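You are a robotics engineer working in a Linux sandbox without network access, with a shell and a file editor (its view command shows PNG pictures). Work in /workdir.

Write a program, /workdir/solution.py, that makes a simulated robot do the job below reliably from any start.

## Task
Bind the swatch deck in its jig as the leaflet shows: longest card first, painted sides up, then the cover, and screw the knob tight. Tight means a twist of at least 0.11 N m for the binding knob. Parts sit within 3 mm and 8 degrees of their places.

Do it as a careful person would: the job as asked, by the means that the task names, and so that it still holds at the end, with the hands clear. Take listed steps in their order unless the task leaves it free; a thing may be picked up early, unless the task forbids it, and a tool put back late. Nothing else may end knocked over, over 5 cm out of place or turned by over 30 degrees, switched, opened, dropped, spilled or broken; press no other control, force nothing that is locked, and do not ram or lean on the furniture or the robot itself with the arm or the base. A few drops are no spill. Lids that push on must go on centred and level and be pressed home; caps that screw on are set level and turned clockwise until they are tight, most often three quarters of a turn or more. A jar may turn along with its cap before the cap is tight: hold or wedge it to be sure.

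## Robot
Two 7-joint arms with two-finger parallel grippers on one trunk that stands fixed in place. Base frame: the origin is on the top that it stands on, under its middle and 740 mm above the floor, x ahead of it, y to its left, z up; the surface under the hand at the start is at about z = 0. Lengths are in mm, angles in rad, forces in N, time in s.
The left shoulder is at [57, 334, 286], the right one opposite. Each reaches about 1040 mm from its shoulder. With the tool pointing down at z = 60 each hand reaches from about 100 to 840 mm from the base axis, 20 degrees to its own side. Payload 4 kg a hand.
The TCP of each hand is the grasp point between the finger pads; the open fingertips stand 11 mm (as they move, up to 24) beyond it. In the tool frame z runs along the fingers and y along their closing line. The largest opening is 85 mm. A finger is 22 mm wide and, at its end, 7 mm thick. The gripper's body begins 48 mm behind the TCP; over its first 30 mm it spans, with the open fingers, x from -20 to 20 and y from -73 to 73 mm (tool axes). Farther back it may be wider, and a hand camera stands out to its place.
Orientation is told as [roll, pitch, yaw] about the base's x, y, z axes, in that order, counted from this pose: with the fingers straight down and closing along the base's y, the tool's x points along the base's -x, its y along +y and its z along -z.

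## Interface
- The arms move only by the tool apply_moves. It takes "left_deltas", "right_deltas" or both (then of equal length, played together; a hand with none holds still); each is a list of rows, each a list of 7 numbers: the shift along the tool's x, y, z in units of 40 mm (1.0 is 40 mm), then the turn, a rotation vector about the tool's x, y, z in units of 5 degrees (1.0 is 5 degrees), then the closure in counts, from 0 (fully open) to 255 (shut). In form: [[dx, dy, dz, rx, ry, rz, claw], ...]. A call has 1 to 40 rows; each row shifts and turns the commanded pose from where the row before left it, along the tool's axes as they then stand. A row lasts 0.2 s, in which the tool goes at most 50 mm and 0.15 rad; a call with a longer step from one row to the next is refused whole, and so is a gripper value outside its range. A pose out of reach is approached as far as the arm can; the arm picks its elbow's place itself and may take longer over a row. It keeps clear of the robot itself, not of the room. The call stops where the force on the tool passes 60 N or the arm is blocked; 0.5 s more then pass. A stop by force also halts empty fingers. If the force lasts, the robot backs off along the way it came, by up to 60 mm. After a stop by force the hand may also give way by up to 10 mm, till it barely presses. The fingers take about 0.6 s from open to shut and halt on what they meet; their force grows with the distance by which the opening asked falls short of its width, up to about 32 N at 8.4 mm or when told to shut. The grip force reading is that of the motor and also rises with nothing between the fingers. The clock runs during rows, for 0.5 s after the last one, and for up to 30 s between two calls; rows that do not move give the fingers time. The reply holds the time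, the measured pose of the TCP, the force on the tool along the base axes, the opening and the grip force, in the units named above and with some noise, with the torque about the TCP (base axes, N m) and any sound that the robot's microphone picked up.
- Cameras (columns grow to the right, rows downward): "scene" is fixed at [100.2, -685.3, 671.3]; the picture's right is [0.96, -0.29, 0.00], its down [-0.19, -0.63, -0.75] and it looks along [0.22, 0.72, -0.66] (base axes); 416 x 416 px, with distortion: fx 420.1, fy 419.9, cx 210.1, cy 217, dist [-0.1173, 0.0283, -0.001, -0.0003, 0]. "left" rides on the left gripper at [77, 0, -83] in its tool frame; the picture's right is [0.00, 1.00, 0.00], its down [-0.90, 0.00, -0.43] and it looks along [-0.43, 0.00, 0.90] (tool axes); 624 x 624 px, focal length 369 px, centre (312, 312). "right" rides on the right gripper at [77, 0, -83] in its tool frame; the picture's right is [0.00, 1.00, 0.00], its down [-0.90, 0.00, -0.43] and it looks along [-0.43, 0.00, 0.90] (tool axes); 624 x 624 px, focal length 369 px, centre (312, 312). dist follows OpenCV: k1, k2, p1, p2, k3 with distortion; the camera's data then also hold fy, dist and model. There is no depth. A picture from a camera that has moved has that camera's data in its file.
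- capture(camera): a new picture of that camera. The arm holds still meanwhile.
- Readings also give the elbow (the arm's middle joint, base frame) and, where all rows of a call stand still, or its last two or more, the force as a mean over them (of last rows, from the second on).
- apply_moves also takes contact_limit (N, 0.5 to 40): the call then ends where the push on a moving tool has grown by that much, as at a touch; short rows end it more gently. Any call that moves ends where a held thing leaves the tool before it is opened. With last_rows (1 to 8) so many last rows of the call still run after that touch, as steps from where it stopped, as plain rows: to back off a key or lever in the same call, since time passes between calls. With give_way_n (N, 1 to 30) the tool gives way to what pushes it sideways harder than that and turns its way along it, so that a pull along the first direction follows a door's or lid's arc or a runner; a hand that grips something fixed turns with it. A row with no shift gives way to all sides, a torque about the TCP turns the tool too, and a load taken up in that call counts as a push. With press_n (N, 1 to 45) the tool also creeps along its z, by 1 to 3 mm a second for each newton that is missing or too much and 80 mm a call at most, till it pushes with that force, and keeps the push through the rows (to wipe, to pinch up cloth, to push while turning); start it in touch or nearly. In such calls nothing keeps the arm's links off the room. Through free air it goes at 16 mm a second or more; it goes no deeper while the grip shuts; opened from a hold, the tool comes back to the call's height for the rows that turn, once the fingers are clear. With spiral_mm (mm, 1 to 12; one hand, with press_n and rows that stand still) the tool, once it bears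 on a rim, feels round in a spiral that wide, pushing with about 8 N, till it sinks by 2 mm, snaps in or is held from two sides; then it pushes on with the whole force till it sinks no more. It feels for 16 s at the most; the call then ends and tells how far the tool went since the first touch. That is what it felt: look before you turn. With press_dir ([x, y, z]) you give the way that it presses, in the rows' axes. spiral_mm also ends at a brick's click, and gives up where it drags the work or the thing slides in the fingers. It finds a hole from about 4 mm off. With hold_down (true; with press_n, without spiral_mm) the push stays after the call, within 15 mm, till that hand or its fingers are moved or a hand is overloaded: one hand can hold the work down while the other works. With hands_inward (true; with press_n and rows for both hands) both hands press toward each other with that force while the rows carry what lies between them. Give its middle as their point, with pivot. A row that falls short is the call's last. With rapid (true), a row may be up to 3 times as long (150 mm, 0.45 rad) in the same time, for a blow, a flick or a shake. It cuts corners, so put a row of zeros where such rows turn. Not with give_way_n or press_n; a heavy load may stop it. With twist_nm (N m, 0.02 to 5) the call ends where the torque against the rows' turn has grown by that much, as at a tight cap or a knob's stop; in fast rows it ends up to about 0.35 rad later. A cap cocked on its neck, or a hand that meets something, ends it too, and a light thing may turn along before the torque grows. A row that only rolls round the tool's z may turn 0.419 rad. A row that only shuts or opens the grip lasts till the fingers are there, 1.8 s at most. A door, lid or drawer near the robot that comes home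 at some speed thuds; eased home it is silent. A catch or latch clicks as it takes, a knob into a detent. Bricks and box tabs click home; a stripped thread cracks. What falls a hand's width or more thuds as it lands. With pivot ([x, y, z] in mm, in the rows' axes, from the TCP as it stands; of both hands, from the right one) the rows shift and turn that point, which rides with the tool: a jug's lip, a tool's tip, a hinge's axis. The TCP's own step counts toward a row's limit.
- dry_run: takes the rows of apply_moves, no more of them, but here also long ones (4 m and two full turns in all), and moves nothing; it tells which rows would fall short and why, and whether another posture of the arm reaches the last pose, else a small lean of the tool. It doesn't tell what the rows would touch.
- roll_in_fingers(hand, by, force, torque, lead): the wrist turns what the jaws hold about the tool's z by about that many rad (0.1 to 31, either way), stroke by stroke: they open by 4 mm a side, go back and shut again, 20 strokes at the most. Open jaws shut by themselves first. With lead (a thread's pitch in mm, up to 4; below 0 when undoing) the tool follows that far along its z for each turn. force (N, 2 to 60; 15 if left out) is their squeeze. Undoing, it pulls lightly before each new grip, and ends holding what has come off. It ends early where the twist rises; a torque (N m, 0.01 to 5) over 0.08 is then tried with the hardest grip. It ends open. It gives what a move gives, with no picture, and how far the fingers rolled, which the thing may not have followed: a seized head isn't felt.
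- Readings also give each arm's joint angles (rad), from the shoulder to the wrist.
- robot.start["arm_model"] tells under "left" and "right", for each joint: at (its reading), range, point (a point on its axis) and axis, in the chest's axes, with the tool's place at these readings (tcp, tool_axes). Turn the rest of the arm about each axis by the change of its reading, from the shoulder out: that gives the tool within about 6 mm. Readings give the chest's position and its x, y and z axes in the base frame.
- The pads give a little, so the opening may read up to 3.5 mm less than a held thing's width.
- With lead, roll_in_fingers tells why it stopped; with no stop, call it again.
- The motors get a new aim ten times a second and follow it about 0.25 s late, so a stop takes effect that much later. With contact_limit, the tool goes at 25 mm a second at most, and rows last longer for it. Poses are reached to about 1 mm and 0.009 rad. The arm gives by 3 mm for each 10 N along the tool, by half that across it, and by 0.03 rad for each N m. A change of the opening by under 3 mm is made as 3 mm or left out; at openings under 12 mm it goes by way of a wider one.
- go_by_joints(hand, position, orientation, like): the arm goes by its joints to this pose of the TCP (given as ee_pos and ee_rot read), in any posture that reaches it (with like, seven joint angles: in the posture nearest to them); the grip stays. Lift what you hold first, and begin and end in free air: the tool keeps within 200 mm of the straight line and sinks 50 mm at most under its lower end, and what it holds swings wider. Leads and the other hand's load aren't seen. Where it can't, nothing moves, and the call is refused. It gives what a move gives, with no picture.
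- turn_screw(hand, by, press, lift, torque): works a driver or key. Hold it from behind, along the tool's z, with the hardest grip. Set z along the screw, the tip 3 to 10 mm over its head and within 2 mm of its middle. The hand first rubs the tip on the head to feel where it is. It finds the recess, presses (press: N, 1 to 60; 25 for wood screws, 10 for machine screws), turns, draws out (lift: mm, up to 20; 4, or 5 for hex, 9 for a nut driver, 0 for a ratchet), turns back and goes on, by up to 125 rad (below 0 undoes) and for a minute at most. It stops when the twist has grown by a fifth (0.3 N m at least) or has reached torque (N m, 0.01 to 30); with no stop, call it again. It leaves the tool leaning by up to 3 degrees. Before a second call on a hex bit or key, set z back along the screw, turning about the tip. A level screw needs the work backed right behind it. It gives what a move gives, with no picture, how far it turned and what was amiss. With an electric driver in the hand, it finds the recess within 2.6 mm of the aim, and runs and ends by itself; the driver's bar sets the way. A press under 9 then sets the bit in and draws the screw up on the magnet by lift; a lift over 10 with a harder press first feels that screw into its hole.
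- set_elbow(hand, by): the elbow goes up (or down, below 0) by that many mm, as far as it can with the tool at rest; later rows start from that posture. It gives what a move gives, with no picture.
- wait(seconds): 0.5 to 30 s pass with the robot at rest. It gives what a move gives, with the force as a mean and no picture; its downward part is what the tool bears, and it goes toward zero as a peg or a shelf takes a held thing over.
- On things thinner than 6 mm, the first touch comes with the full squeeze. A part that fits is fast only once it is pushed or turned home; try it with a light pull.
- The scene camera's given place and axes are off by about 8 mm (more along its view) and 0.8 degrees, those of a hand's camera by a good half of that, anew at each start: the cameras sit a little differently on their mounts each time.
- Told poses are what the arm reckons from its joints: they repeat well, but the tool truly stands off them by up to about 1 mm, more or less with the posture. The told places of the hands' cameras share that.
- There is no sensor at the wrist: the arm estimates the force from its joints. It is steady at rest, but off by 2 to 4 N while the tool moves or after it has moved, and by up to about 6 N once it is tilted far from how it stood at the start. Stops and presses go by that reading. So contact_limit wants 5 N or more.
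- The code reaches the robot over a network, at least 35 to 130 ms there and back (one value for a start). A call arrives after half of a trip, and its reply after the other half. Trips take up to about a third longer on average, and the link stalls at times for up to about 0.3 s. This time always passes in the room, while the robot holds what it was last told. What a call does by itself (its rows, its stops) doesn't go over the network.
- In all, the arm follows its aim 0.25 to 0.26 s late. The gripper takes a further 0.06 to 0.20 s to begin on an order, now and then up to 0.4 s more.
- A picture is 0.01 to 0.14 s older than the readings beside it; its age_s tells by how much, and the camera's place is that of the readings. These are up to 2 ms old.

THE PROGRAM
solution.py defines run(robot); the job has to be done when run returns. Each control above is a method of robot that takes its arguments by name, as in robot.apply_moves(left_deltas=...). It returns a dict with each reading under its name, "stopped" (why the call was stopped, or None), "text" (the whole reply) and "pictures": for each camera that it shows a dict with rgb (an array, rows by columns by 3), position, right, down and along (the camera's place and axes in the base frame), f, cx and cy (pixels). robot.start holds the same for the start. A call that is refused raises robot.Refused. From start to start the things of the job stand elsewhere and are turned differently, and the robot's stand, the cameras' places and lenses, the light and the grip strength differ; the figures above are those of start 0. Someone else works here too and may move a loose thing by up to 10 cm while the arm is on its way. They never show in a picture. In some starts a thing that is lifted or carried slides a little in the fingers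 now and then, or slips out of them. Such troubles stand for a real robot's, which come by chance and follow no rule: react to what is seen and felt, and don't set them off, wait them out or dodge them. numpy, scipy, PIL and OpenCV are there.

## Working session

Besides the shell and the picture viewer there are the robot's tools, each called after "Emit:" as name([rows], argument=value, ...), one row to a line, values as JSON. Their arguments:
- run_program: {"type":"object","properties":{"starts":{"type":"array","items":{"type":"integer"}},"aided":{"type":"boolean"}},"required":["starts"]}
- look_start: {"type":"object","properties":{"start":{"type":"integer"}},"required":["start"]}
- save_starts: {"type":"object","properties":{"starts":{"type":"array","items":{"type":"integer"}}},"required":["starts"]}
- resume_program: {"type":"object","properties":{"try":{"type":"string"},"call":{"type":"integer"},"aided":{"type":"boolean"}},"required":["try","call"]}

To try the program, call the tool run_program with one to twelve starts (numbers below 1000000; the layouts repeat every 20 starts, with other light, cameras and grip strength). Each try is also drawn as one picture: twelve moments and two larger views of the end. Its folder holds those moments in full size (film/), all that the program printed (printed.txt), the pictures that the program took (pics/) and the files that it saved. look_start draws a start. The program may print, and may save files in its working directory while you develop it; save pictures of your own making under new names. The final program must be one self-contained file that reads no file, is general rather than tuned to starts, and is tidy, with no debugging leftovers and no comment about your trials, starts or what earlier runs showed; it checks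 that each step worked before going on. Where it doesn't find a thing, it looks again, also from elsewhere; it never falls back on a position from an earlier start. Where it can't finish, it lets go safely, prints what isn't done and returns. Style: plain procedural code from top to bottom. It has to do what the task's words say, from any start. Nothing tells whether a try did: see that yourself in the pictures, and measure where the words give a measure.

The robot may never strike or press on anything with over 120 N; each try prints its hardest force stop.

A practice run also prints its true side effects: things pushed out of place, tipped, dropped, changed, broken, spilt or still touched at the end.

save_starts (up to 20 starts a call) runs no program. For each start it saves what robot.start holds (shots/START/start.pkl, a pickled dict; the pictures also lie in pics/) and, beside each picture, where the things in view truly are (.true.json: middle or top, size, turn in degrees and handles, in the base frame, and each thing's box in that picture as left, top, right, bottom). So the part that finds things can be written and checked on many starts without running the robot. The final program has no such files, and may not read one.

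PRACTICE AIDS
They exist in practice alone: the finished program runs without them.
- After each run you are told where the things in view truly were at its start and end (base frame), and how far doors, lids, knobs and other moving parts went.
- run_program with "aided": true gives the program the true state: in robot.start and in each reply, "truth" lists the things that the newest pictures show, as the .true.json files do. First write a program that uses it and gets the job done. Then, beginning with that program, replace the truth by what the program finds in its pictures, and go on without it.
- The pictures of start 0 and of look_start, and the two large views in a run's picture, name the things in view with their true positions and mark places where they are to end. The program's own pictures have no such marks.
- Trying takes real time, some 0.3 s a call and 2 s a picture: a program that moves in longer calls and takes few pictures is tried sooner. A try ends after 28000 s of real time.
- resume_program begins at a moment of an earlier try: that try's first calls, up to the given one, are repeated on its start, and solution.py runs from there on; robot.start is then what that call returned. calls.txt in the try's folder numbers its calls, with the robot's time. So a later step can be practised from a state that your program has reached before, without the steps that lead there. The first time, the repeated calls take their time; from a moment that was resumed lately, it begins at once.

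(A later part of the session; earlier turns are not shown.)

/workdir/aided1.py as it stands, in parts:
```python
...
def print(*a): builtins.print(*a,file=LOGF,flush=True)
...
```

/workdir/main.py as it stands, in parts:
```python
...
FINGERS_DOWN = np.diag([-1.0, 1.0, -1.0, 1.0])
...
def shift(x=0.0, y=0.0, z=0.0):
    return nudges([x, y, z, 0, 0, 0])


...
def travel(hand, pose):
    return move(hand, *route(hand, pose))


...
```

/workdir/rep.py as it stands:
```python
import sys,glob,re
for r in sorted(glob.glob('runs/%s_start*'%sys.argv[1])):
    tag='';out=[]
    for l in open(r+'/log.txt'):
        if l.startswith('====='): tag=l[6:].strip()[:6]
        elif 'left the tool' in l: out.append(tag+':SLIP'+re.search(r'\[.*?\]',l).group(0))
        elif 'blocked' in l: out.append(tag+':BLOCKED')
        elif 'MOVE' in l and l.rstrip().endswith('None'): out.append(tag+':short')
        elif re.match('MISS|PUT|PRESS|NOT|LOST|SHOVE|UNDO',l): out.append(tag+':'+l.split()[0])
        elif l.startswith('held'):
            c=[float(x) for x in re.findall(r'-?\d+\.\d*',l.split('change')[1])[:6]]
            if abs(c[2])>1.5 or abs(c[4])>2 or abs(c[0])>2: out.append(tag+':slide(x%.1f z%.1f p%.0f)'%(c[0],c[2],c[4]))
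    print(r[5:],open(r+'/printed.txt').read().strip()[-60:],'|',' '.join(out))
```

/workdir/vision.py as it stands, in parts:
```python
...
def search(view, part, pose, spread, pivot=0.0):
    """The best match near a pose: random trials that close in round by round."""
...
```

Emit:
run_program(starts=[52,53,54,55,56,57,58,59,60,61,62,63], aided=false)

```text
start 52: the program ran to its end; ended at 649 s after 434 calls; force stops 0; side effects: none; picture: runs/041_start52/film.png
truly, at the start (base frame, mm): umber swatch card middle [404.0, -23.0, 15.0], turned -90.0 degrees; sienna swatch card middle [304.0, -257.0, 15.0], turned -90.0 degrees; sap swatch card middle [412.0, -389.0, 15.0], turned -90.0 degrees; leaf swatch card middle [416.0, 109.0, 15.0], turned -90.0 degrees; viridian swatch card middle [420.0, -191.0, 15.0], turned -90.0 degrees; cerulean swatch card middle [424.0, -323.0, 15.0], turned -90.0 degrees; ultramarine swatch card middle [284.0, 43.0, 15.0], turned -90.0 degrees; violet swatch card middle [432.0, 43.0, 15.0], turned -90.0 degrees; rose swatch card middle [276.0, -323.0, 15.0], turned -90.0 degrees; alizarin swatch card middle [272.0, -191.0, 15.0], turned -90.0 degrees; burnt orange swatch card middle [268.0, 109.0, 15.0], turned -90.0 degrees; gold swatch card middle [264.0, -389.0, 15.0], turned -90.0 degrees; lemon swatch card middle [452.0, -257.0, 15.0], turned -90.0 degrees; deck cover middle [257.0, -23.0, 16.0], turned -90.0 degrees; binding knob middle [468.0, -102.0, 15.0], turned 100.0 degrees; swatch leaflet middle [623.0, -155.0, 133.0], turned -89.0 degrees
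truly, at the end (base frame, mm): umber swatch card middle [352.0, -106.0, 23.0], turned -90.0 degrees; sienna swatch card middle [356.0, -106.0, 25.0], turned -90.0 degrees; sap swatch card middle [360.0, -106.0, 27.0], turned -90.0 degrees; leaf swatch card middle [363.0, -106.0, 29.0], turned -91.0 degrees; viridian swatch card middle [368.0, -106.0, 31.0], turned -90.0 degrees; cerulean swatch card middle [372.0, -106.0, 33.0], turned -90.0 degrees; ultramarine swatch card middle [376.0, -106.0, 35.0], turned -90.0 degrees; violet swatch card middle [379.0, -106.0, 37.0], turned -90.0 degrees; rose swatch card middle [384.0, -106.0, 39.0], turned -90.0 degrees; alizarin swatch card middle [387.0, -106.0, 41.0], turned -91.0 degrees; burnt orange swatch card middle [392.0, -106.0, 43.0], turned -91.0 degrees; gold swatch card middle [395.0, -106.0, 45.0], turned -90.0 degrees; lemon swatch card middle [399.0, -106.0, 47.0], turned -90.0 degrees; deck cover middle [404.0, -106.0, 49.0], turned -90.0 degrees; binding knob middle [425.0, -106.0, 59.0], turned -33.0 degrees; deck back middle [348.0, -106.0, 37.0], turned -90.0 degrees
The deck is bound and the knob is tight.

start 53: the program ran to its end; ended at 567 s after 372 calls; force stops 0; side effects: none; picture: runs/041_start53/film.png
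truly, at the start (base frame, mm): umber swatch card middle [354.0, 127.0, 15.0], turned -90.0 degrees; sienna swatch card middle [254.0, -107.0, 15.0], turned -90.0 degrees; sap swatch card middle [362.0, -239.0, 15.0], turned -90.0 degrees; leaf swatch card middle [366.0, 259.0, 15.0], turned -90.0 degrees; viridian swatch card middle [370.0, -41.0, 15.0], turned -90.0 degrees; cerulean swatch card middle [374.0, -173.0, 15.0], turned -90.0 degrees; ultramarine swatch card middle [234.0, 193.0, 15.0], turned -90.0 degrees; violet swatch card middle [382.0, 193.0, 15.0], turned -90.0 degrees; rose swatch card middle [226.0, -173.0, 15.0], turned -90.0 degrees; alizarin swatch card middle [222.0, -41.0, 15.0], turned -90.0 degrees; burnt orange swatch card middle [218.0, 259.0, 15.0], turned -90.0 degrees; gold swatch card middle [214.0, -239.0, 15.0], turned -90.0 degrees; lemon swatch card middle [402.0, -107.0, 15.0], turned -90.0 degrees; deck cover middle [207.0, 127.0, 16.0], turned -90.0 degrees; binding knob middle [445.0, 39.0, 15.0], turned -135.0 degrees; swatch leaflet middle [583.0, -32.0, 133.0], turned -90.0 degrees
truly, at the end (base frame, mm): umber swatch card middle [302.0, 43.0, 23.0], turned -90.0 degrees; sienna swatch card middle [306.0, 43.0, 25.0], turned -90.0 degrees; sap swatch card middle [310.0, 43.0, 27.0], turned -90.0 degrees; leaf swatch card middle [314.0, 43.0, 29.0], turned -90.0 degrees; viridian swatch card middle [318.0, 43.0, 31.0], turned -90.0 degrees; cerulean swatch card middle [322.0, 43.0, 33.0], turned -90.0 degrees; ultramarine swatch card middle [326.0, 43.0, 35.0], turned -90.0 degrees; violet swatch card middle [330.0, 43.0, 37.0], turned -90.0 degrees; rose swatch card middle [334.0, 43.0, 39.0], turned -90.0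 degrees; alizarin swatch card middle [338.0, 43.0, 41.0], turned -90.0 degrees; burnt orange swatch card middle [342.0, 43.0, 43.0], turned -90.0 degrees; gold swatch card middle [346.0, 44.0, 45.0], turned -91.0 degrees; lemon swatch card middle [350.0, 44.0, 47.0], turned -91.0 degrees; deck cover middle [355.0, 44.0, 49.0], turned -90.0 degrees; binding knob middle [375.0, 43.0, 59.0], turned 87.0 degrees; deck back middle [298.0, 43.0, 37.0], turned -89.0 degrees
The deck is bound and the knob is tight.

start 54: the program ran to its end; ended at 636 s after 410 calls; force stops 0; side effects: none; picture: runs/041_start54/film.png
truly, at the start (base frame, mm): umber swatch card middle [354.0, 27.0, 15.0], turned -90.0 degrees; sienna swatch card middle [254.0, -207.0, 15.0], turned -90.0 degrees; sap swatch card middle [362.0, -339.0, 15.0], turned -90.0 degrees; leaf swatch card middle [366.0, 159.0, 15.0], turned -90.0 degrees; viridian swatch card middle [370.0, -141.0, 15.0], turned -90.0 degrees; cerulean swatch card middle [374.0, -273.0, 15.0], turned -90.0 degrees; ultramarine swatch card middle [234.0, 93.0, 15.0], turned -90.0 degrees; violet swatch card middle [382.0, 93.0, 15.0], turned -90.0 degrees; rose swatch card middle [226.0, -273.0, 15.0], turned -90.0 degrees; alizarin swatch card middle [222.0, -141.0, 15.0], turned -90.0 degrees; burnt orange swatch card middle [218.0, 159.0, 15.0], turned -90.0 degrees; gold swatch card middle [214.0, -339.0, 15.0], turned -90.0 degrees; lemon swatch card middle [402.0, -207.0, 15.0], turned -90.0 degrees; deck cover middle [207.0, 27.0, 16.0], turned -90.0 degrees; binding knob middle [418.0, -27.0, 15.0], turned 36.0 degrees; swatch leaflet middle [570.0, -80.0, 133.0], turned -90.0 degrees
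truly, at the end (base frame, mm): umber swatch card middle [302.0, -56.0, 23.0], turned -90.0 degrees; sienna swatch card middle [305.0, -56.0, 25.0], turned -91.0 degrees; sap swatch card middle [309.0, -56.0, 27.0], turned -91.0 degrees; leaf swatch card middle [314.0, -56.0, 29.0], turned -91.0 degrees; viridian swatch card middle [318.0, -56.0, 31.0], turned -91.0 degrees; cerulean swatch card middle [322.0, -56.0, 33.0], turned -91.0 degrees; ultramarine swatch card middle [326.0, -56.0, 35.0], turned -91.0 degrees; violet swatch card middle [330.0, -56.0, 37.0], turned -91.0 degrees; rose swatch card middle [333.0, -56.0, 39.0], turned -91.0 degrees; alizarin swatch card middle [337.0, -56.0, 41.0], turned -91.0 degrees; burnt orange swatch card middle [342.0, -56.0, 43.0], turned -91.0 degrees; gold swatch card middle [346.0, -56.0, 45.0], turned -91.0 degrees; lemon swatch card middle [350.0, -56.0, 47.0], turned -91.0 degrees; deck cover middle [355.0, -56.0, 49.0], turned -91.0 degrees; binding knob middle [375.0, -56.0, 59.0], turned -100.0 degrees; deck back middle [298.0, -55.0, 37.0], turned -91.0 degrees
The deck is bound and the knob is tight.

start 55: the program ran to its end; ended at 568 s after 376 calls; force stops 0; side effects: none; picture: runs/041_start55/film.png
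truly, at the start (base frame, mm): umber swatch card middle [354.0, 27.0, 15.0], turned -90.0 degrees; sienna swatch card middle [254.0, -207.0, 15.0], turned -90.0 degrees; sap swatch card middle [362.0, -339.0, 15.0], turned -90.0 degrees; leaf swatch card middle [366.0, 159.0, 15.0], turned -90.0 degrees; viridian swatch card middle [370.0, -141.0, 15.0], turned -90.0 degrees; cerulean swatch card middle [374.0, -273.0, 15.0], turned -90.0 degrees; ultramarine swatch card middle [234.0, 93.0, 15.0], turned -90.0 degrees; violet swatch card middle [382.0, 93.0, 15.0], turned -90.0 degrees; rose swatch card middle [226.0, -273.0, 15.0], turned -90.0 degrees; alizarin swatch card middle [222.0, -141.0, 15.0], turned -90.0 degrees; burnt orange swatch card middle [218.0, 159.0, 15.0], turned -90.0 degrees; gold swatch card middle [214.0, -339.0, 15.0], turned -90.0 degrees; lemon swatch card middle [402.0, -207.0, 15.0], turned -90.0 degrees; deck cover middle [207.0, 27.0, 16.0], turned -90.0 degrees; binding knob middle [414.0, -45.0, 15.0], turned -164.0 degrees; swatch leaflet middle [576.0, -60.0, 133.0], turned -92.0 degrees
truly, at the end (base frame, mm): umber swatch card middle [302.0, -58.0, 23.0], turned -90.0 degrees; sienna swatch card middle [306.0, -58.0, 25.0], turned -90.0 degrees; sap swatch card middle [310.0, -58.0, 27.0], turned -90.0 degrees; leaf swatch card middle [314.0, -58.0, 29.0], turned -90.0 degrees; viridian swatch card middle [318.0, -58.0, 31.0], turned -89.0 degrees; cerulean swatch card middle [322.0, -58.0, 33.0], turned -90.0 degrees; ultramarine swatch card middle [326.0, -58.0, 35.0], turned -90.0 degrees; violet swatch card middle [330.0, -58.0, 37.0], turned -90.0 degrees; rose swatch card middle [335.0, -58.0, 39.0], turned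 -90.0 degrees; alizarin swatch card middle [337.0, -58.0, 41.0], turned -90.0 degrees; burnt orange swatch card middle [342.0, -58.0, 43.0], turned -90.0 degrees; gold swatch card middle [346.0, -58.0, 45.0], turned -90.0 degrees; lemon swatch card middle [350.0, -58.0, 47.0], turned -90.0 degrees; deck cover middle [355.0, -58.0, 49.0], turned -90.0 degrees; binding knob middle [375.0, -57.0, 59.0], turned 59.0 degrees; deck back middle [298.0, -59.0, 37.0], turned -88.0 degrees
The deck is bound and the knob is tight.

start 56: the program ran to its end; ended at 568 s after 377 calls; force stops 0; side effects: none; picture: runs/041_start56/film.png
truly, at the start (base frame, mm): umber swatch card middle [354.0, -23.0, 15.0], turned -90.0 degrees; sienna swatch card middle [254.0, -257.0, 15.0], turned -90.0 degrees; sap swatch card middle [362.0, -389.0, 15.0], turned -90.0 degrees; leaf swatch card middle [366.0, 109.0, 15.0], turned -90.0 degrees; viridian swatch card middle [370.0, -191.0, 15.0], turned -90.0 degrees; cerulean swatch card middle [374.0, -323.0, 15.0], turned -90.0 degrees; ultramarine swatch card middle [234.0, 43.0, 15.0], turned -90.0 degrees; violet swatch card middle [382.0, 43.0, 15.0], turned -90.0 degrees; rose swatch card middle [226.0, -323.0, 15.0], turned -90.0 degrees; alizarin swatch card middle [222.0, -191.0, 15.0], turned -90.0 degrees; burnt orange swatch card middle [218.0, 109.0, 15.0], turned -90.0 degrees; gold swatch card middle [214.0, -389.0, 15.0], turned -90.0 degrees; lemon swatch card middle [402.0, -257.0, 15.0], turned -90.0 degrees; deck cover middle [207.0, -23.0, 16.0], turned -90.0 degrees; binding knob middle [429.0, -107.0, 15.0], turned 90.0 degrees; swatch leaflet middle [574.0, -127.0, 133.0], turned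 -91.0 degrees
truly, at the end (base frame, mm): umber swatch card middle [302.0, -106.0, 23.0], turned -91.0 degrees; sienna swatch card middle [306.0, -106.0, 25.0], turned -91.0 degrees; sap swatch card middle [311.0, -106.0, 27.0], turned -91.0 degrees; leaf swatch card middle [314.0, -106.0, 29.0], turned -91.0 degrees; viridian swatch card middle [318.0, -106.0, 31.0], turned -91.0 degrees; cerulean swatch card middle [323.0, -106.0, 33.0], turned -90.0 degrees; ultramarine swatch card middle [327.0, -106.0, 35.0], turned -90.0 degrees; violet swatch card middle [330.0, -106.0, 37.0], turned -90.0 degrees; rose swatch card middle [334.0, -106.0, 39.0], turned -90.0 degrees; alizarin swatch card middle [338.0, -106.0, 41.0], turned -90.0 degrees; burnt orange swatch card middle [342.0, -106.0, 43.0], turned -90.0 degrees; gold swatch card middle [346.0, -106.0, 45.0], turned -90.0 degrees; lemon swatch card middle [350.0, -106.0, 47.0], turned -90.0 degrees; deck cover middle [355.0, -106.0, 49.0], turned -90.0 degrees; binding knob middle [375.0, -107.0, 59.0], turned -46.0 degrees; deck back middle [298.0, -105.0, 37.0], turned -91.0 degrees
The deck is bound and the knob is tight.

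start 57: the program ran to its end; ended at 558 s after 379 calls; force stops 0; side effects: none; picture: runs/041_start57/film.png
truly, at the start (base frame, mm): umber swatch card middle [304.0, 127.0, 15.0], turned -90.0 degrees; sienna swatch card middle [204.0, -107.0, 15.0], turned -90.0 degrees; sap swatch card middle [312.0, -239.0, 15.0], turned -90.0 degrees; leaf swatch card middle [316.0, 259.0, 15.0], turned -90.0 degrees; viridian swatch card middle [320.0, -41.0, 15.0], turned -90.0 degrees; cerulean swatch card middle [324.0, -173.0, 15.0], turned -90.0 degrees; ultramarine swatch card middle [184.0, 193.0, 15.0], turned -90.0 degrees; violet swatch card middle [332.0, 193.0, 15.0], turned -90.0 degrees; rose swatch card middle [176.0, -173.0, 15.0], turned -90.0 degrees; alizarin swatch card middle [172.0, -41.0, 15.0], turned -90.0 degrees; burnt orange swatch card middle [168.0, 259.0, 15.0], turned -90.0 degrees; gold swatch card middle [164.0, -239.0, 15.0], turned -90.0 degrees; lemon swatch card middle [352.0, -107.0, 15.0], turned -90.0 degrees; binding knob middle [372.0, 53.0, 15.0], turned -41.0 degrees; swatch leaflet middle [534.0, -2.0, 133.0], turned -90.0 degrees; deck back middle [248.0, 43.0, 37.0], turned -90.0 degrees
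truly, at the end (base frame, mm): umber swatch card middle [252.0, 43.0, 23.0], turned -90.0 degrees; sienna swatch card middle [256.0, 43.0, 25.0], turned -90.0 degrees; sap swatch card middle [261.0, 43.0, 27.0], turned -90.0 degrees; leaf swatch card middle [264.0, 43.0, 29.0], turned -90.0 degrees; viridian swatch card middle [268.0, 43.0, 31.0], turned -90.0 degrees; cerulean swatch card middle [272.0, 43.0, 33.0], turned -90.0 degrees; ultramarine swatch card middle [276.0, 43.0, 35.0], turned -90.0 degrees; violet swatch card middle [281.0, 43.0, 37.0], turned -90.0 degrees; rose swatch card middle [284.0, 43.0, 39.0], turned -90.0 degrees; alizarin swatch card middle [288.0, 43.0, 41.0], turned -90.0 degrees; burnt orange swatch card middle [292.0, 43.0, 43.0], turned -90.0 degrees; gold swatch card middle [296.0, 43.0, 45.0], turned -90.0 degrees; lemon swatch card middle [300.0, 43.0, 47.0], turned -89.0 degrees; deck cover middle [305.0, 43.0, 49.0], turned -90.0 degrees; binding knob middle [325.0, 43.0, 59.0], turned -180.0 degrees; deck back middle [248.0, 43.0, 37.0], turned -90.0 degrees
The deck is bound and the knob is tight.

start 58: the program ran to its end; ended at 562 s after 376 calls; force stops 0; side effects: none; picture: runs/041_start58/film.png
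truly, at the start (base frame, mm): umber swatch card middle [354.0, 27.0, 15.0], turned -90.0 degrees; sienna swatch card middle [254.0, -207.0, 15.0], turned -90.0 degrees; sap swatch card middle [362.0, -339.0, 15.0], turned -90.0 degrees; leaf swatch card middle [366.0, 159.0, 15.0], turned -90.0 degrees; viridian swatch card middle [370.0, -141.0, 15.0], turned -90.0 degrees; cerulean swatch card middle [374.0, -273.0, 15.0], turned -90.0 degrees; ultramarine swatch card middle [234.0, 93.0, 15.0], turned -90.0 degrees; violet swatch card middle [382.0, 93.0, 15.0], turned -90.0 degrees; rose swatch card middle [226.0, -273.0, 15.0], turned -90.0 degrees; alizarin swatch card middle [222.0, -141.0, 15.0], turned -90.0 degrees; burnt orange swatch card middle [218.0, 159.0, 15.0], turned -90.0 degrees; gold swatch card middle [214.0, -339.0, 15.0], turned -90.0 degrees; lemon swatch card middle [402.0, -207.0, 15.0], turned -90.0 degrees; deck cover middle [207.0, 27.0, 16.0], turned -90.0 degrees; binding knob middle [420.0, -76.0, 15.0], turned -13.0 degrees; swatch leaflet middle [577.0, -43.0, 133.0], turned -91.0 degrees
truly, at the end (base frame, mm): umber swatch card middle [302.0, -58.0, 23.0], turned -90.0 degrees; sienna swatch card middle [306.0, -58.0, 25.0], turned -90.0 degrees; sap swatch card middle [310.0, -58.0, 27.0], turned -90.0 degrees; leaf swatch card middle [315.0, -58.0, 29.0], turned -90.0 degrees; viridian swatch card middle [317.0, -58.0, 31.0], turned -90.0 degrees; cerulean swatch card middle [322.0, -57.0, 33.0], turned -90.0 degrees; ultramarine swatch card middle [325.0, -58.0, 35.0], turned -90.0 degrees; violet swatch card middle [330.0, -58.0, 37.0], turned -90.0 degrees; rose swatch card middle [335.0, -58.0, 39.0], turned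 -90.0 degrees; alizarin swatch card middle [338.0, -58.0, 41.0], turned -89.0 degrees; burnt orange swatch card middle [343.0, -58.0, 43.0], turned -89.0 degrees; gold swatch card middle [346.0, -58.0, 45.0], turned -89.0 degrees; lemon swatch card middle [350.0, -57.0, 47.0], turned -89.0 degrees; deck cover middle [355.0, -57.0, 49.0], turned -88.0 degrees; binding knob middle [375.0, -57.0, 59.0], turned -150.0 degrees; deck back middle [298.0, -58.0, 37.0], turned -89.0 degrees
The deck is bound and the knob is tight.

start 59: the program ran to its end; ended at 583 s after 378 calls; force stops 0; side effects: none; picture: runs/041_start59/film.png
truly, at the start (base frame, mm): umber swatch card middle [354.0, 27.0, 15.0], turned -90.0 degrees; sienna swatch card middle [254.0, -207.0, 15.0], turned -90.0 degrees; sap swatch card middle [362.0, -339.0, 15.0], turned -90.0 degrees; leaf swatch card middle [366.0, 159.0, 15.0], turned -90.0 degrees; viridian swatch card middle [370.0, -141.0, 15.0], turned -90.0 degrees; cerulean swatch card middle [374.0, -273.0, 15.0], turned -90.0 degrees; ultramarine swatch card middle [234.0, 93.0, 15.0], turned -90.0 degrees; violet swatch card middle [382.0, 93.0, 15.0], turned -90.0 degrees; rose swatch card middle [226.0, -273.0, 15.0], turned -90.0 degrees; alizarin swatch card middle [222.0, -141.0, 15.0], turned -90.0 degrees; burnt orange swatch card middle [218.0, 159.0, 15.0], turned -90.0 degrees; gold swatch card middle [214.0, -339.0, 15.0], turned -90.0 degrees; lemon swatch card middle [402.0, -207.0, 15.0], turned -90.0 degrees; deck cover middle [207.0, 27.0, 16.0], turned -90.0 degrees; binding knob middle [415.0, -84.0, 15.0], turned 9.0 degrees; swatch leaflet middle [578.0, -127.0, 133.0], turned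 -89.0 degrees
truly, at the end (base frame, mm): umber swatch card middle [303.0, -57.0, 23.0], turned -90.0 degrees; sienna swatch card middle [307.0, -57.0, 25.0], turned -90.0 degrees; sap swatch card middle [311.0, -57.0, 27.0], turned -90.0 degrees; leaf swatch card middle [315.0, -57.0, 29.0], turned -90.0 degrees; viridian swatch card middle [319.0, -57.0, 31.0], turned -90.0 degrees; cerulean swatch card middle [323.0, -57.0, 33.0], turned -90.0 degrees; ultramarine swatch card middle [327.0, -57.0, 35.0], turned -90.0 degrees; violet swatch card middle [331.0, -57.0, 37.0], turned -90.0 degrees; rose swatch card middle [334.0, -57.0, 39.0], turned -90.0 degrees; alizarin swatch card middle [338.0, -57.0, 41.0], turned -90.0 degrees; burnt orange swatch card middle [342.0, -57.0, 43.0], turned -90.0 degrees; gold swatch card middle [346.0, -57.0, 45.0], turned -90.0 degrees; lemon swatch card middle [350.0, -57.0, 47.0], turned -90.0 degrees; deck cover middle [356.0, -57.0, 49.0], turned -89.0 degrees; binding knob middle [375.0, -56.0, 59.0], turned -131.0 degrees; deck back middle [298.0, -57.0, 37.0], turned -89.0 degrees
The deck is bound and the knob is tight.

start 60: the program ran to its end; ended at 585 s after 374 calls; force stops 0; side effects: none; picture: runs/041_start60/film.png
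truly, at the start (base frame, mm): umber swatch card middle [404.0, 77.0, 15.0], turned -90.0 degrees; sienna swatch card middle [304.0, -157.0, 15.0], turned -90.0 degrees; sap swatch card middle [412.0, -289.0, 15.0], turned -90.0 degrees; leaf swatch card middle [416.0, 209.0, 15.0], turned -90.0 degrees; viridian swatch card middle [420.0, -91.0, 15.0], turned -90.0 degrees; cerulean swatch card middle [424.0, -223.0, 15.0], turned -90.0 degrees; ultramarine swatch card middle [284.0, 143.0, 15.0], turned -90.0 degrees; violet swatch card middle [432.0, 143.0, 15.0], turned -90.0 degrees; rose swatch card middle [276.0, -223.0, 15.0], turned -90.0 degrees; alizarin swatch card middle [272.0, -91.0, 15.0], turned -90.0 degrees; burnt orange swatch card middle [268.0, 209.0, 15.0], turned -90.0 degrees; gold swatch card middle [264.0, -289.0, 15.0], turned -90.0 degrees; lemon swatch card middle [452.0, -157.0, 15.0], turned -90.0 degrees; deck cover middle [257.0, 77.0, 16.0], turned -90.0 degrees; binding knob middle [491.0, 25.0, 15.0], turned 166.0 degrees; swatch leaflet middle [628.0, -56.0, 133.0], turned -91.0 degrees
truly, at the end (base frame, mm): umber swatch card middle [351.0, -8.0, 23.0], turned -90.0 degrees; sienna swatch card middle [355.0, -8.0, 25.0], turned -90.0 degrees; sap swatch card middle [359.0, -8.0, 27.0], turned -90.0 degrees; leaf swatch card middle [364.0, -8.0, 29.0], turned -90.0 degrees; viridian swatch card middle [367.0, -8.0, 31.0], turned -90.0 degrees; cerulean swatch card middle [371.0, -8.0, 33.0], turned -90.0 degrees; ultramarine swatch card middle [376.0, -8.0, 35.0], turned -90.0 degrees; violet swatch card middle [380.0, -8.0, 37.0], turned -90.0 degrees; rose swatch card middle [384.0, -8.0, 39.0], turned -89.0 degrees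; alizarin swatch card middle [388.0, -7.0, 41.0], turned -89.0 degrees; burnt orange swatch card middle [391.0, -8.0, 43.0], turned -90.0 degrees; gold swatch card middle [396.0, -7.0, 45.0], turned -90.0 degrees; lemon swatch card middle [400.0, -7.0, 47.0], turned -90.0 degrees; deck cover middle [405.0, -7.0, 49.0], turned -90.0 degrees; binding knob middle [424.0, -8.0, 59.0], turned 27.0 degrees; deck back middle [347.0, -8.0, 37.0], turned -90.0 degrees
The deck is bound and the knob is tight.

start 61: the program ran to its end; ended at 626 s after 410 calls; force stops 0; side effects: none; picture: runs/041_start61/film.png
truly, at the start (base frame, mm): umber swatch card middle [304.0, 127.0, 15.0], turned -90.0 degrees; sienna swatch card middle [204.0, -107.0, 15.0], turned -90.0 degrees; sap swatch card middle [312.0, -239.0, 15.0], turned -90.0 degrees; leaf swatch card middle [316.0, 259.0, 15.0], turned -90.0 degrees; viridian swatch card middle [320.0, -41.0, 15.0], turned -90.0 degrees; cerulean swatch card middle [324.0, -173.0, 15.0], turned -90.0 degrees; ultramarine swatch card middle [184.0, 193.0, 15.0], turned -90.0 degrees; violet swatch card middle [332.0, 193.0, 15.0], turned -90.0 degrees; rose swatch card middle [176.0, -173.0, 15.0], turned -90.0 degrees; alizarin swatch card middle [172.0, -41.0, 15.0], turned -90.0 degrees; gold swatch card middle [164.0, -239.0, 15.0], turned -90.0 degrees; lemon swatch card middle [352.0, -107.0, 15.0], turned -90.0 degrees; deck cover middle [157.0, 127.0, 16.0], turned -90.0 degrees; binding knob middle [346.0, 84.0, 15.0], turned 0.0 degrees; swatch leaflet middle [522.0, 19.0, 133.0], turned -90.0 degrees; blue t-shirt middle [233.0, 425.0, 24.0], its own corners (two of the hem, then the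 upper outer ends) [[241.0, 395.0, 1.0], [253.0, 417.0, 1.0], [210.0, 474.0, 1.0], [314.0, 409.0, 7.0]], the middle of its top edge [173.0, 424.0, 10.0], 23% lying open
truly, at the end (base frame, mm): umber swatch card middle [252.0, 44.0, 23.0], turned -91.0 degrees; sienna swatch card middle [257.0, 44.0, 25.0], turned -90.0 degrees; sap swatch card middle [261.0, 44.0, 27.0], turned -91.0 degrees; leaf swatch card middle [264.0, 44.0, 29.0], turned -91.0 degrees; viridian swatch card middle [268.0, 44.0, 31.0], turned -91.0 degrees; cerulean swatch card middle [273.0, 44.0, 33.0], turned -90.0 degrees; ultramarine swatch card middle [277.0, 44.0, 35.0], turned -90.0 degrees; violet swatch card middle [281.0, 44.0, 37.0], turned -90.0 degrees; rose swatch card middle [284.0, 44.0, 39.0], turned -90.0 degrees; alizarin swatch card middle [288.0, 43.0, 41.0], turned -90.0 degrees; burnt orange swatch card middle [293.0, 44.0, 43.0], turned -90.0 degrees; gold swatch card middle [296.0, 44.0, 45.0], turned -90.0 degrees; lemon swatch card middle [300.0, 44.0, 47.0], turned -90.0 degrees; deck cover middle [305.0, 44.0, 49.0], turned -90.0 degrees; binding knob middle [325.0, 44.0, 59.0], turned 171.0 degrees; deck back middle [248.0, 43.0, 37.0], turned -90.0 degrees
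The deck is bound and the knob is tight.

start 62: the program ran to its end; ended at 565 s after 381 calls; force stops 0; side effects: none; picture: runs/041_start62/film.png
truly, at the start (base frame, mm): umber swatch card middle [354.0, 127.0, 15.0], turned -90.0 degrees; sienna swatch card middle [254.0, -107.0, 15.0], turned -90.0 degrees; sap swatch card middle [362.0, -239.0, 15.0], turned -90.0 degrees; leaf swatch card middle [366.0, 259.0, 15.0], turned -90.0 degrees; viridian swatch card middle [370.0, -41.0, 15.0], turned -90.0 degrees; cerulean swatch card middle [374.0, -173.0, 15.0], turned -90.0 degrees; ultramarine swatch card middle [234.0, 193.0, 15.0], turned -90.0 degrees; violet swatch card middle [382.0, 193.0, 15.0], turned -90.0 degrees; rose swatch card middle [226.0, -173.0, 15.0], turned -90.0 degrees; alizarin swatch card middle [222.0, -41.0, 15.0], turned -90.0 degrees; burnt orange swatch card middle [218.0, 259.0, 15.0], turned -90.0 degrees; gold swatch card middle [214.0, -239.0, 15.0], turned -90.0 degrees; lemon swatch card middle [402.0, -107.0, 15.0], turned -90.0 degrees; deck cover middle [207.0, 127.0, 16.0], turned -90.0 degrees; binding knob middle [429.0, 43.0, 15.0], turned 90.0 degrees; swatch leaflet middle [574.0, 27.0, 133.0], turned -88.0 degrees
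truly, at the end (base frame, mm): umber swatch card middle [301.0, 43.0, 23.0], turned -90.0 degrees; sienna swatch card middle [305.0, 44.0, 25.0], turned -90.0 degrees; sap swatch card middle [309.0, 44.0, 27.0], turned -90.0 degrees; leaf swatch card middle [313.0, 44.0, 29.0], turned -90.0 degrees; viridian swatch card middle [317.0, 44.0, 31.0], turned -91.0 degrees; cerulean swatch card middle [321.0, 44.0, 33.0], turned -91.0 degrees; ultramarine swatch card middle [325.0, 44.0, 35.0], turned -91.0 degrees; violet swatch card middle [329.0, 44.0, 37.0], turned -91.0 degrees; rose swatch card middle [333.0, 44.0, 39.0], turned -91.0 degrees; alizarin swatch card middle [337.0, 44.0, 41.0], turned -91.0 degrees; burnt orange swatch card middle [341.0, 44.0, 43.0], turned -91.0 degrees; gold swatch card middle [345.0, 44.0, 45.0], turned -90.0 degrees; lemon swatch card middle [350.0, 44.0, 47.0], turned -90.0 degrees; deck cover middle [354.0, 44.0, 49.0], turned -89.0 degrees; binding knob middle [375.0, 44.0, 59.0], turned -40.0 degrees; deck back middle [298.0, 44.0, 37.0], turned -90.0 degrees
The deck is bound and the knob is tight.

start 63: the program ran to its end; ended at 589 s after 378 calls; force stops 0; side effects: none; picture: runs/041_start63/film.png
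truly, at the start (base frame, mm): umber swatch card middle [354.0, -23.0, 15.0], turned -90.0 degrees; sienna swatch card middle [254.0, -257.0, 15.0], turned -90.0 degrees; sap swatch card middle [362.0, -389.0, 15.0], turned -90.0 degrees; leaf swatch card middle [366.0, 109.0, 15.0], turned -90.0 degrees; viridian swatch card middle [370.0, -191.0, 15.0], turned -90.0 degrees; cerulean swatch card middle [374.0, -323.0, 15.0], turned -90.0 degrees; ultramarine swatch card middle [234.0, 43.0, 15.0], turned -90.0 degrees; violet swatch card middle [382.0, 43.0, 15.0], turned -90.0 degrees; rose swatch card middle [226.0, -323.0, 15.0], turned -90.0 degrees; alizarin swatch card middle [222.0, -191.0, 15.0], turned -90.0 degrees; burnt orange swatch card middle [218.0, 109.0, 15.0], turned -90.0 degrees; gold swatch card middle [214.0, -389.0, 15.0], turned -90.0 degrees; lemon swatch card middle [402.0, -257.0, 15.0], turned -90.0 degrees; deck cover middle [207.0, -23.0, 16.0], turned -90.0 degrees; binding knob middle [434.0, -128.0, 15.0], turned -142.0 degrees; swatch leaflet middle [576.0, -175.0, 133.0], turned -90.0 degrees
truly, at the end (base frame, mm): umber swatch card middle [302.0, -106.0, 23.0], turned -91.0 degrees; sienna swatch card middle [305.0, -106.0, 25.0], turned -91.0 degrees; sap swatch card middle [310.0, -106.0, 27.0], turned -90.0 degrees; leaf swatch card middle [314.0, -106.0, 29.0], turned -90.0 degrees; viridian swatch card middle [318.0, -106.0, 31.0], turned -90.0 degrees; cerulean swatch card middle [322.0, -106.0, 33.0], turned -90.0 degrees; ultramarine swatch card middle [326.0, -106.0, 35.0], turned -90.0 degrees; violet swatch card middle [331.0, -106.0, 37.0], turned -90.0 degrees; rose swatch card middle [334.0, -106.0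, 39.0], turned -90.0 degrees; alizarin swatch card middle [338.0, -106.0, 41.0], turned -90.0 degrees; burnt orange swatch card middle [342.0, -106.0, 43.0], turned -90.0 degrees; gold swatch card middle [346.0, -106.0, 45.0], turned -90.0 degrees; lemon swatch card middle [350.0, -106.0, 47.0], turned -90.0 degrees; deck cover middle [355.0, -106.0, 49.0], turned -91.0 degrees; binding knob middle [375.0, -106.0, 59.0], turned 74.0 degrees; deck back middle [298.0, -106.0, 37.0], turned -90.0 degrees
The deck is bound and the knob is tight.
```

```bash
cd /workdir; python3 rep.py 041 | sed -e 's/The deck is bound and the knob is tight.//' | cut -c1-300; python3 rec.py 041 | grep -v "^#####\|^$" | cut -c1-400; grep -h "^jig .*found" runs/041*/log.txt | sed 's/.*found//' | tr '\n' ' '; for s in 52 55 58; do grep -h "^roll" runs/041_start$s/log.txt | cut -c1-130 | tail -3; done
```

```text
041_start52  | 154 mm:slide(x-0.9 z-4.1 p0) 90 mm :PRESS 90 mm :PRESS 90 mm :PRESS 90 mm :PRESS 90 mm :LOST
041_start53  | 90 mm :slide(x0.7 z-1.5 p-0)
041_start54  | 130 mm:PRESS 82 mm :short 82 mm :LOST 74 mm :PRESS
041_start55  | cover :slide(x1.6 z-0.3 p-2)
041_start56  | 
041_start57  | 
041_start58  | 130 mm:slide(x-1.1 z-2.5 p0) 90 mm :slide(x-0.1 z-3.5 p1)
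041_start59  | 
041_start60  | 
041_start61  | 106 mm:PRESS 90 mm :PRESS 90 mm :PRESS 90 mm :PRESS
041_start62  | 146 mm:slide(x-0.3 z-0.7 p-3) 146 mm:slide(x-0.2 z-4.5 p2) 106 mm:slide(x-0.0 z-4.3 p-1) 74 mm :PRESS
041_start63  | 
90 mm: PRESS PRESS PRESS PRESS FOUND(393,-106,45.4 r-1 p-5 y0 sh0.94 err 393.4 -105.7 45.4 tilt0) G(5.5,0,0) w36.1 
130 m: PRESS 
82 mm: FOUND(215,-338,14.8 r-0 p1 y-0 sh0.97 err 214.9 -337.6 14.8 tilt0) G(8,0,14) w35.9 
74 mm: PRESS 
106 m: PRESS 
90 mm: PRESS PRESS PRESS 
74 mm: PRESS 
 14  14  14  14  14  14  14  14  14  14  14  14 roll 12.566 5 None [ 425.2 -107.4   80.4] rpy [ 0.   -0.23 -0.69] [0.3, -0.2, -1.0] 32.5
roll 8.308 5 the twist at the wrist rose to the torque asked for [ 425.  -107.3   80.2] rpy [ -0.4  -0.4 106.4] [0.7, 0.1, -0.9] 3
roll 0.035 2 the twist at the wrist rose to the torque asked for [ 425.  -107.8   80. ] rpy [-0.23 -0.52 98.49] [0.7, 0.5, -1.6] 3
roll 12.566 6 None [375.6 -58.9  81.3] rpy [  0.52   0.52 178.99] [0.6, -0.3, 0.9] 32.1
roll 8.133 5 the twist at the wrist rose to the torque asked for [375.1 -58.8  81.4] rpy [  0.23   0.8  111.1 ] [0.6, -0.5, 0.9] 3
roll 0.035 2 the twist at the wrist rose to the torque asked for [375.3 -59.9  81.3] rpy [  0.11   0.63 103.71] [0.5, -0.1, 2.0] 3
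roll 12.566 5 None [376.6 -58.2  80.7] rpy [0.4 0.  0. ] [1.2, 1.2, 0.2] 32.1
roll 7.871 5 the twist at the wrist rose to the torque asked for [375.4 -58.   79.4] rpy [ -0.97   0.   116.02] [-0.1, 0.4, -1.0] 
roll 0.035 2 the twist at the wrist rose to the torque asked for [375.3 -58.3  79.4] rpy [ -0.97   0.   103.59] [-0.8, 0.3, -0.2] 
```

View /workdir/runs/041_start52/film.png

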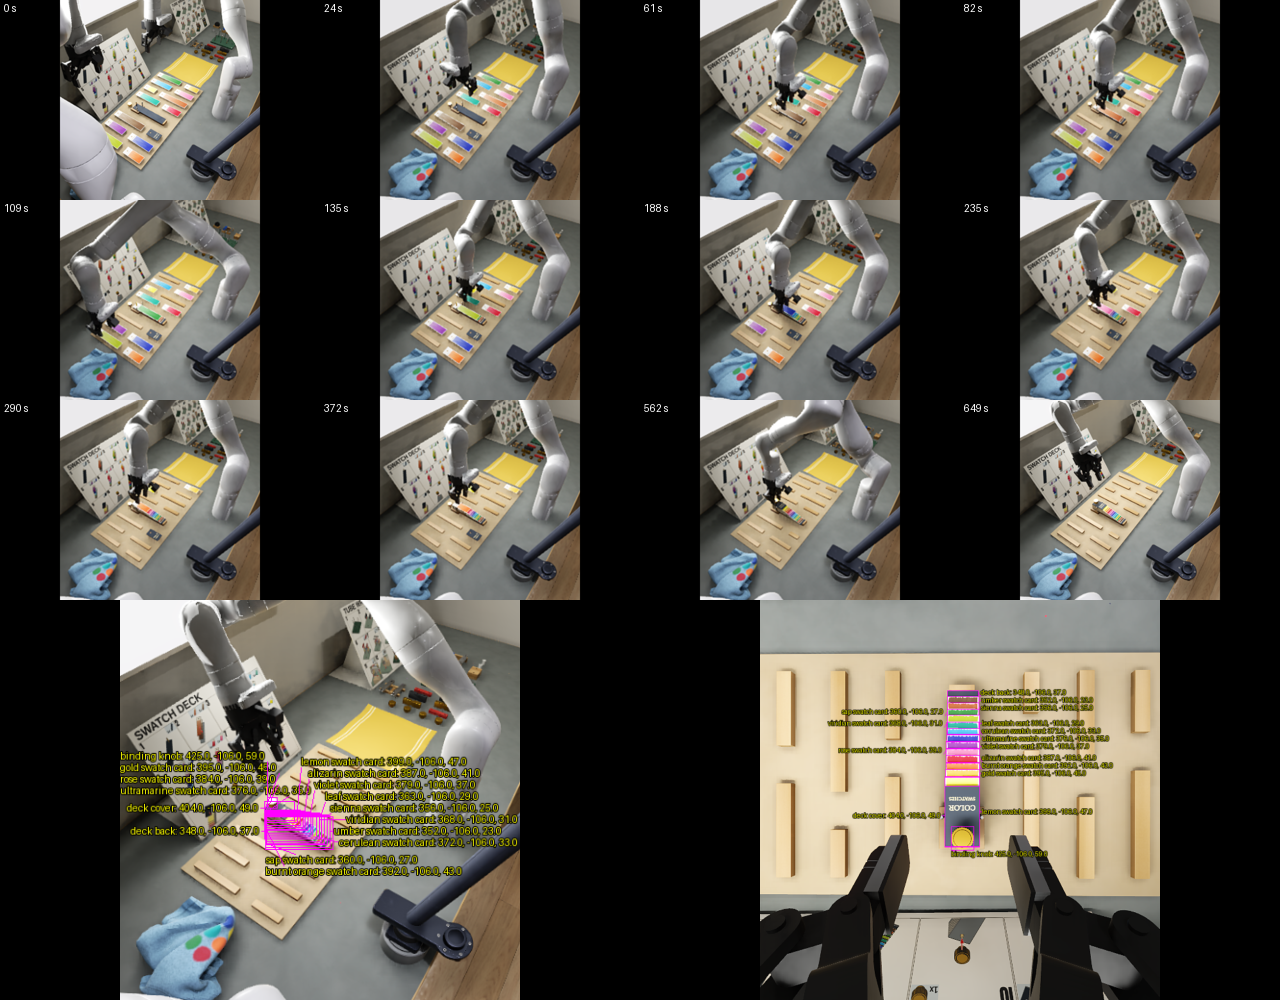

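```bash
cd /workdir && cat > hung.py <<'E'
import sys,glob,re,numpy as np
f=lambda s:[float(x) for x in re.findall(r'-?\d+\.\d*',s)]
for r in sorted(sum((glob.glob('runs/%s_start*'%a) for a in sys.argv[1:]),[])):
    txt=open(r+'/log.txt').read().split('===== ')[1:]
    H=[]
    for t in txt:
        m=re.search(r'hole - post (.*?) force (.*?) lowest (\S+)',t)
        if not m: continue
        h=f(m[1]); H.append(h[:2])
        after=t[m.end():].split('stacked')[0]
        stops=[(f(l.split('err')[0])[2]+f(l.split('err')[1])[2]*-1,f(l.split('err')[1])[2],l.split('] [')[-1].split(']')[0]) for l in after.splitlines() if 'MOVE' in l]
        if 'PRESS' in t or stops: print('   ',t[:5],'hole',h,'lowest',m[3],'stops',[(s[1],s[2]) for s in stops],'PRESS x',t.count('PRESS'))
    print(r[5:],'mean',np.mean(H,0).round(2),'std',np.std(H,0).round(2))
E
python3 hung.py 041 030 | cut -c1-200; grep -A12 "===== 82" runs/041_start54/log.txt | cut -c1-220
```

```text
030_start36 mean [0.17 0.05] std [0.34 0.28]
030_start37 mean [-0.04  0.2 ] std [0.35 0.4 ]
    122 m hole [0.75, 0.06, 53.27] lowest 39.2 stops [(-8.75, '-1.8, 1.6, -0.7')] PRESS x 0
    98 mm hole [0.53, -0.01, 53.49] lowest 44.8 stops [(-3.04, '-1.8, 0.5, -0.7')] PRESS x 0
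030_start38 mean [ 0.11 -0.02] std [0.4  0.28]
    74 mm hole [0.91, -0.25, 53.54] lowest 51.7 stops [] PRESS x 1
030_start39 mean [ 0.12 -0.23] std [0.41 0.33]
    170 m hole [0.32, 0.18, 53.94] lowest 27.4 stops [(-7.71, '0.3, 0.9, 0.9'), (-3.62, '-0.7, 1.0, 1.5')] PRESS x 0
    130 m hole [0.51, 0.15, 53.78] lowest 37.0 stops [(-11.08, '0.1, 0.5, 1.5'), (-10.05, '0.3, -0.7, 1.5')] PRESS x 0
    122 m hole [1.02, 0.8, 53.1] lowest 39.7 stops [(-8.27, '0.0, 0.6, 0.8'), (-7.86, '0.1, 0.4, -0.4')] PRESS x 0
030_start40 mean [0.14 0.12] std [0.46 0.38]
    162 m hole [0.35, -0.46, 53.02] lowest 27.2 stops [(-19.25, '0.6, 0.0, 1.3')] PRESS x 0
    74 mm hole [0.26, -0.37, 53.55] lowest 49.0 stops [] PRESS x 2
030_start41 mean [0.17 0.11] std [0.43 0.36]
    90 mm hole [0.49, -0.47, 52.62] lowest 47.0 stops [] PRESS x 4
030_start42 mean [-0.01 -0.06] std [0.33 0.29]
    130 m hole [0.73, -0.05, 53.1] lowest 37.3 stops [(-10.72, '-0.2, -0.9, -0.2')] PRESS x 0
030_start43 mean [0.18 0.12] std [0.36 0.26]
030_start44 mean [0.07 0.1 ] std [0.38 0.3 ]
030_start45 mean [-0.1   0.15] std [0.12 0.26]
    154 m hole [1.03, -0.17, 53.2] lowest 31.4 stops [(-5.72, '0.3, 0.6, 1.6')] PRESS x 0
030_start46 mean [0.21 0.02] std [0.37 0.31]
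030_start47 mean [0.16 0.17] std [0.28 0.34]
    90 mm hole [1.02, 0.46, 52.57] lowest 46.8 stops [] PRESS x 4
041_start52 mean [0.27 0.12] std [0.46 0.4 ]
041_start53 mean [0.13 0.12] std [0.38 0.37]
    130 m hole [0.86, -0.12, 53.18] lowest 37.1 stops [(-11.77, '0.5, -1.5, 1.5'), (-10.82, '0.8, -0.9, 0.8')] PRESS x 1
    74 mm hole [0.54, 0.14, 53.54] lowest 51.6 stops [] PRESS x 1
041_start54 mean [0.26 0.01] std [0.34 0.28]
041_start55 mean [ 0.06 -0.14] std [0.46 0.21]
    98 mm hole [0.59, 0.09, 52.99] lowest 45.5 stops [(-2.26, '-0.9, 0.4, 0.1')] PRESS x 0
041_start56 mean [0.11 0.09] std [0.4  0.26]
    154 m hole [0.96, -0.15, 53.09] lowest 31.2 stops [(-12.61, '-2.3, -0.5, -2.1')] PRESS x 0
041_start57 mean [-0.01 -0.02] std [0.48 0.3 ]
    90 mm hole [1.0, 0.99, 52.24] lowest 44.9 stops [(-3.39, '-0.9, 0.1, 1.9')] PRESS x 0
041_start58 mean [0.25 0.12] std [0.36 0.44]
    170 m hole [0.53, 0.39, 53.33] lowest 27.0 stops [(-7.6, '0.4, -0.5, 0.0'), (-4.19, '-0.6, -1.1, 0.7')] PRESS x 0
    154 m hole [0.74, 0.21, 52.48] lowest 31.2 stops [(-7.66, '1.0, -1.4, 0.3')] PRESS x 0
041_start59 mean [ 0.26 -0.01] std [0.36 0.38]
041_start60 mean [0.11 0.12] std [0.27 0.38]
    106 m hole [0.85, -0.78, 52.92] lowest 44.5 stops [(-3.64, '0.0, 1.3, 1.7'), (-3.88, '-0.3, 1.1, 1.4')] PRESS x 1
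    90 mm hole [0.72, -0.22, 52.43] lowest 47.8 stops [] PRESS x 3
041_start61 mean [ 0.26 -0.13] std [0.32 0.4 ]
    74 mm hole [0.58, 0.2, 54.47] lowest 52.3 stops [] PRESS x 1
041_start62 mean [0.03 0.26] std [0.35 0.26]
    114 m hole [0.42, 0.39, 53.11] lowest 41.6 stops [(-7.39, '-1.5, 0.5, 2.0'), (-5.92, '0.2, -0.7, -0.2')] PRESS x 0
041_start63 mean [0.28 0.09] std [0.4  0.35]
===== 82 mm card t 302.4
grasp depth 8.0 aside 0.0 lean 14
  pic 52 t 306.5
lying [ 243.3  -337.97   16.99] rpy [ 0.01  0.02 -0.06] score 1.00 share 1.00 
   MOVE [ 209.37 -337.94   33.98] rpy [ 0.01 14.02 -0.06] err [-0.8  -0.26 -4.34] [-1.14  3.34 -2.95] [0.7, -2.5, 1.7] None
  pic 53 t 314.5
  pic 54 t 318.1
  pic 55 t 329.3
  pic 56 t 332.1
LOST found [ 213.03 -338.88   12.  ] rpy [0. 0. 0.] -> [ 214.9  -337.63   14.82] rpy [-0.12  0.76 -0.04] share 0.97 
grasp depth 8.0 aside 0.0 lean 14
grip 35.9 42.3 short by -0.3
  pic 57 t 357.9
```

```bash
cd /workdir && cat > snip.py <<'E'
p=bench["jig"]@shift(-45,0,100)@FINGERS_DOWN
travel(hand,p); robot.wait(seconds=.5)
def go(d):
    v=p[:3,:3].T@np.array(d)/40
    r=robot.apply_moves(right_deltas=[[*map(float,v),0,0,0,0]]); r=robot.wait(seconds=.5); return np.array(r["right_ee_pos"]+[1000*a for a in r["right_ee_rot"]])
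a0=go([0,0,0]); print(a0)
for name,d,n in (("x+",[.25,0,0],10),("x-",[-.25,0,0],10),("y+",[0,.25,0],10),("y-",[0,-.25,0],10),("z-",[0,0,-2],12)):
    A=np.array([go(d)-a0 for _ in range(n)]); print(name)
    for k in (0,1,2,4): print("   ","xyzrpy"[k],np.round(A[:,k],1))
E
python3 mktest.py 041_start52 "90 mm card" snip.py
```

```text
call ['244']
```

Emit:
resume_program(try="041_start52", call=244)

```text
start 52: the program ran to its end; ended at 357 s after 109 calls; force stops 0; side effects: none; picture: runs/042_start52/film.png
truly, at the start (base frame, mm): umber swatch card middle [404.0, -23.0, 15.0], turned -90.0 degrees; sienna swatch card middle [304.0, -257.0, 15.0], turned -90.0 degrees; sap swatch card middle [412.0, -389.0, 15.0], turned -90.0 degrees; leaf swatch card middle [416.0, 109.0, 15.0], turned -90.0 degrees; viridian swatch card middle [420.0, -191.0, 15.0], turned -90.0 degrees; cerulean swatch card middle [424.0, -323.0, 15.0], turned -90.0 degrees; ultramarine swatch card middle [284.0, 43.0, 15.0], turned -90.0 degrees; violet swatch card middle [432.0, 43.0, 15.0], turned -90.0 degrees; rose swatch card middle [276.0, -323.0, 15.0], turned -90.0 degrees; alizarin swatch card middle [272.0, -191.0, 15.0], turned -90.0 degrees; burnt orange swatch card middle [268.0, 109.0, 15.0], turned -90.0 degrees; gold swatch card middle [264.0, -389.0, 15.0], turned -90.0 degrees; lemon swatch card middle [452.0, -257.0, 15.0], turned -90.0 degrees; deck cover middle [257.0, -23.0, 16.0], turned -90.0 degrees; binding knob middle [468.0, -102.0, 15.0], turned 100.0 degrees; swatch leaflet middle [623.0, -155.0, 133.0], turned -89.0 degrees
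truly, at the end (base frame, mm): umber swatch card middle [352.0, -108.0, 23.0], turned -90.0 degrees; sienna swatch card middle [356.0, -107.0, 25.0], turned -90.0 degrees; sap swatch card middle [360.0, -107.0, 27.0], turned -90.0 degrees; leaf swatch card middle [364.0, -106.0, 29.0], turned -91.0 degrees; viridian swatch card middle [369.0, -107.0, 31.0], turned -90.0 degrees; cerulean swatch card middle [372.0, -106.0, 32.0], turned -90.0 degrees; ultramarine swatch card middle [376.0, -107.0, 34.0], turned -91.0 degrees; violet swatch card middle [380.0, -107.0, 36.0], turned -90.0 degrees; rose swatch card middle [384.0, -108.0, 38.0], turned -90.0 degrees; alizarin swatch card middle [388.0, -106.0, 40.0], turned -90.0 degrees; burnt orange swatch card middle [268.0, 109.0, 15.0], turned -90.0 degrees; gold swatch card middle [264.0, -389.0, 15.0], turned -90.0 degrees; lemon swatch card middle [452.0, -257.0, 15.0], turned -90.0 degrees; deck cover middle [257.0, -23.0, 16.0], turned -90.0 degrees; binding knob middle [468.0, -102.0, 15.0], turned 100.0 degrees; deck back middle [348.0, -107.0, 37.0], turned -90.0 degrees
[ 380.3 -105.9  100.     2.     0.    -9. ]
x+
    x [0.5 0.5 0.5 1.6 1.6 1.6 1.6 1.6 1.6 2.8]
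    y [-0.7 -0.7 -0.7 -0.1 -0.1 -0.1 -0.1 -0.1 -0.1 -0.5]
    z [-0.1 -0.1 -0.1 -0.1 -0.2 -0.2 -0.2 -0.2 -0.2 -0.1]
    p [0. 0. 0. 0. 0. 0. 0. 0. 0. 0.]
x-
    x [2.8 1.8 1.9 1.9 1.9 0.6 0.7 0.7 0.6 0.7]
    y [-0.5 -0.3 -0.3 -0.3 -0.3 -0.3 -0.3 -0.3 -0.3 -0.3]
    z [-0.1 -0.4 -0.4 -0.4 -0.4 -0.2 -0.2 -0.2 -0.2 -0.2]
    p [0. 0. 0. 0. 0. 0. 0. 0. 0. 0.]
y+
    x [0.7 0.7 0.7 0.  0.  0.  0.  0.  0.2 0.1]
    y [-0.3 -0.3 -0.3  0.5  0.5  0.5  0.5  0.5  1.7  1.7]
    z [-0.2 -0.2 -0.2 -0.6 -0.6 -0.6 -0.6 -0.6 -0.1 -0.1]
    p [0. 0. 0. 0. 0. 0. 0. 0. 0. 0.]
y-
    x [0.1 0.1 0.6 0.6 0.6 0.6 0.6 0.3 0.3 0.3]
    y [1.7 1.7 1.  1.  1.  1.  1.  0.1 0.1 0.1]
    z [-0.1 -0.1 -0.5 -0.5 -0.5 -0.5 -0.5 -0.7 -0.7 -0.6]
    p [0. 0. 0. 0. 0. 0. 0. 0. 0. 0.]
z-
    x [-0.3  0.   0.2  0.   0.1  0.4  0.5  0.3  0.4  0.3  0.2  0.4]
    y [-0.4 -0.3  0.1 -0.2  0.1 -0.2 -0.2 -0.1 -0.2 -0.3 -0.3 -0.2]
    z [ -1.7  -4.2  -6.2  -8.  -10.3 -12.1 -14.2 -16.4 -18.3 -20.2 -22.3 -24.4]
    p [0. 0. 0. 0. 0. 0. 0. 0. 0. 0. 0. 0.]
```

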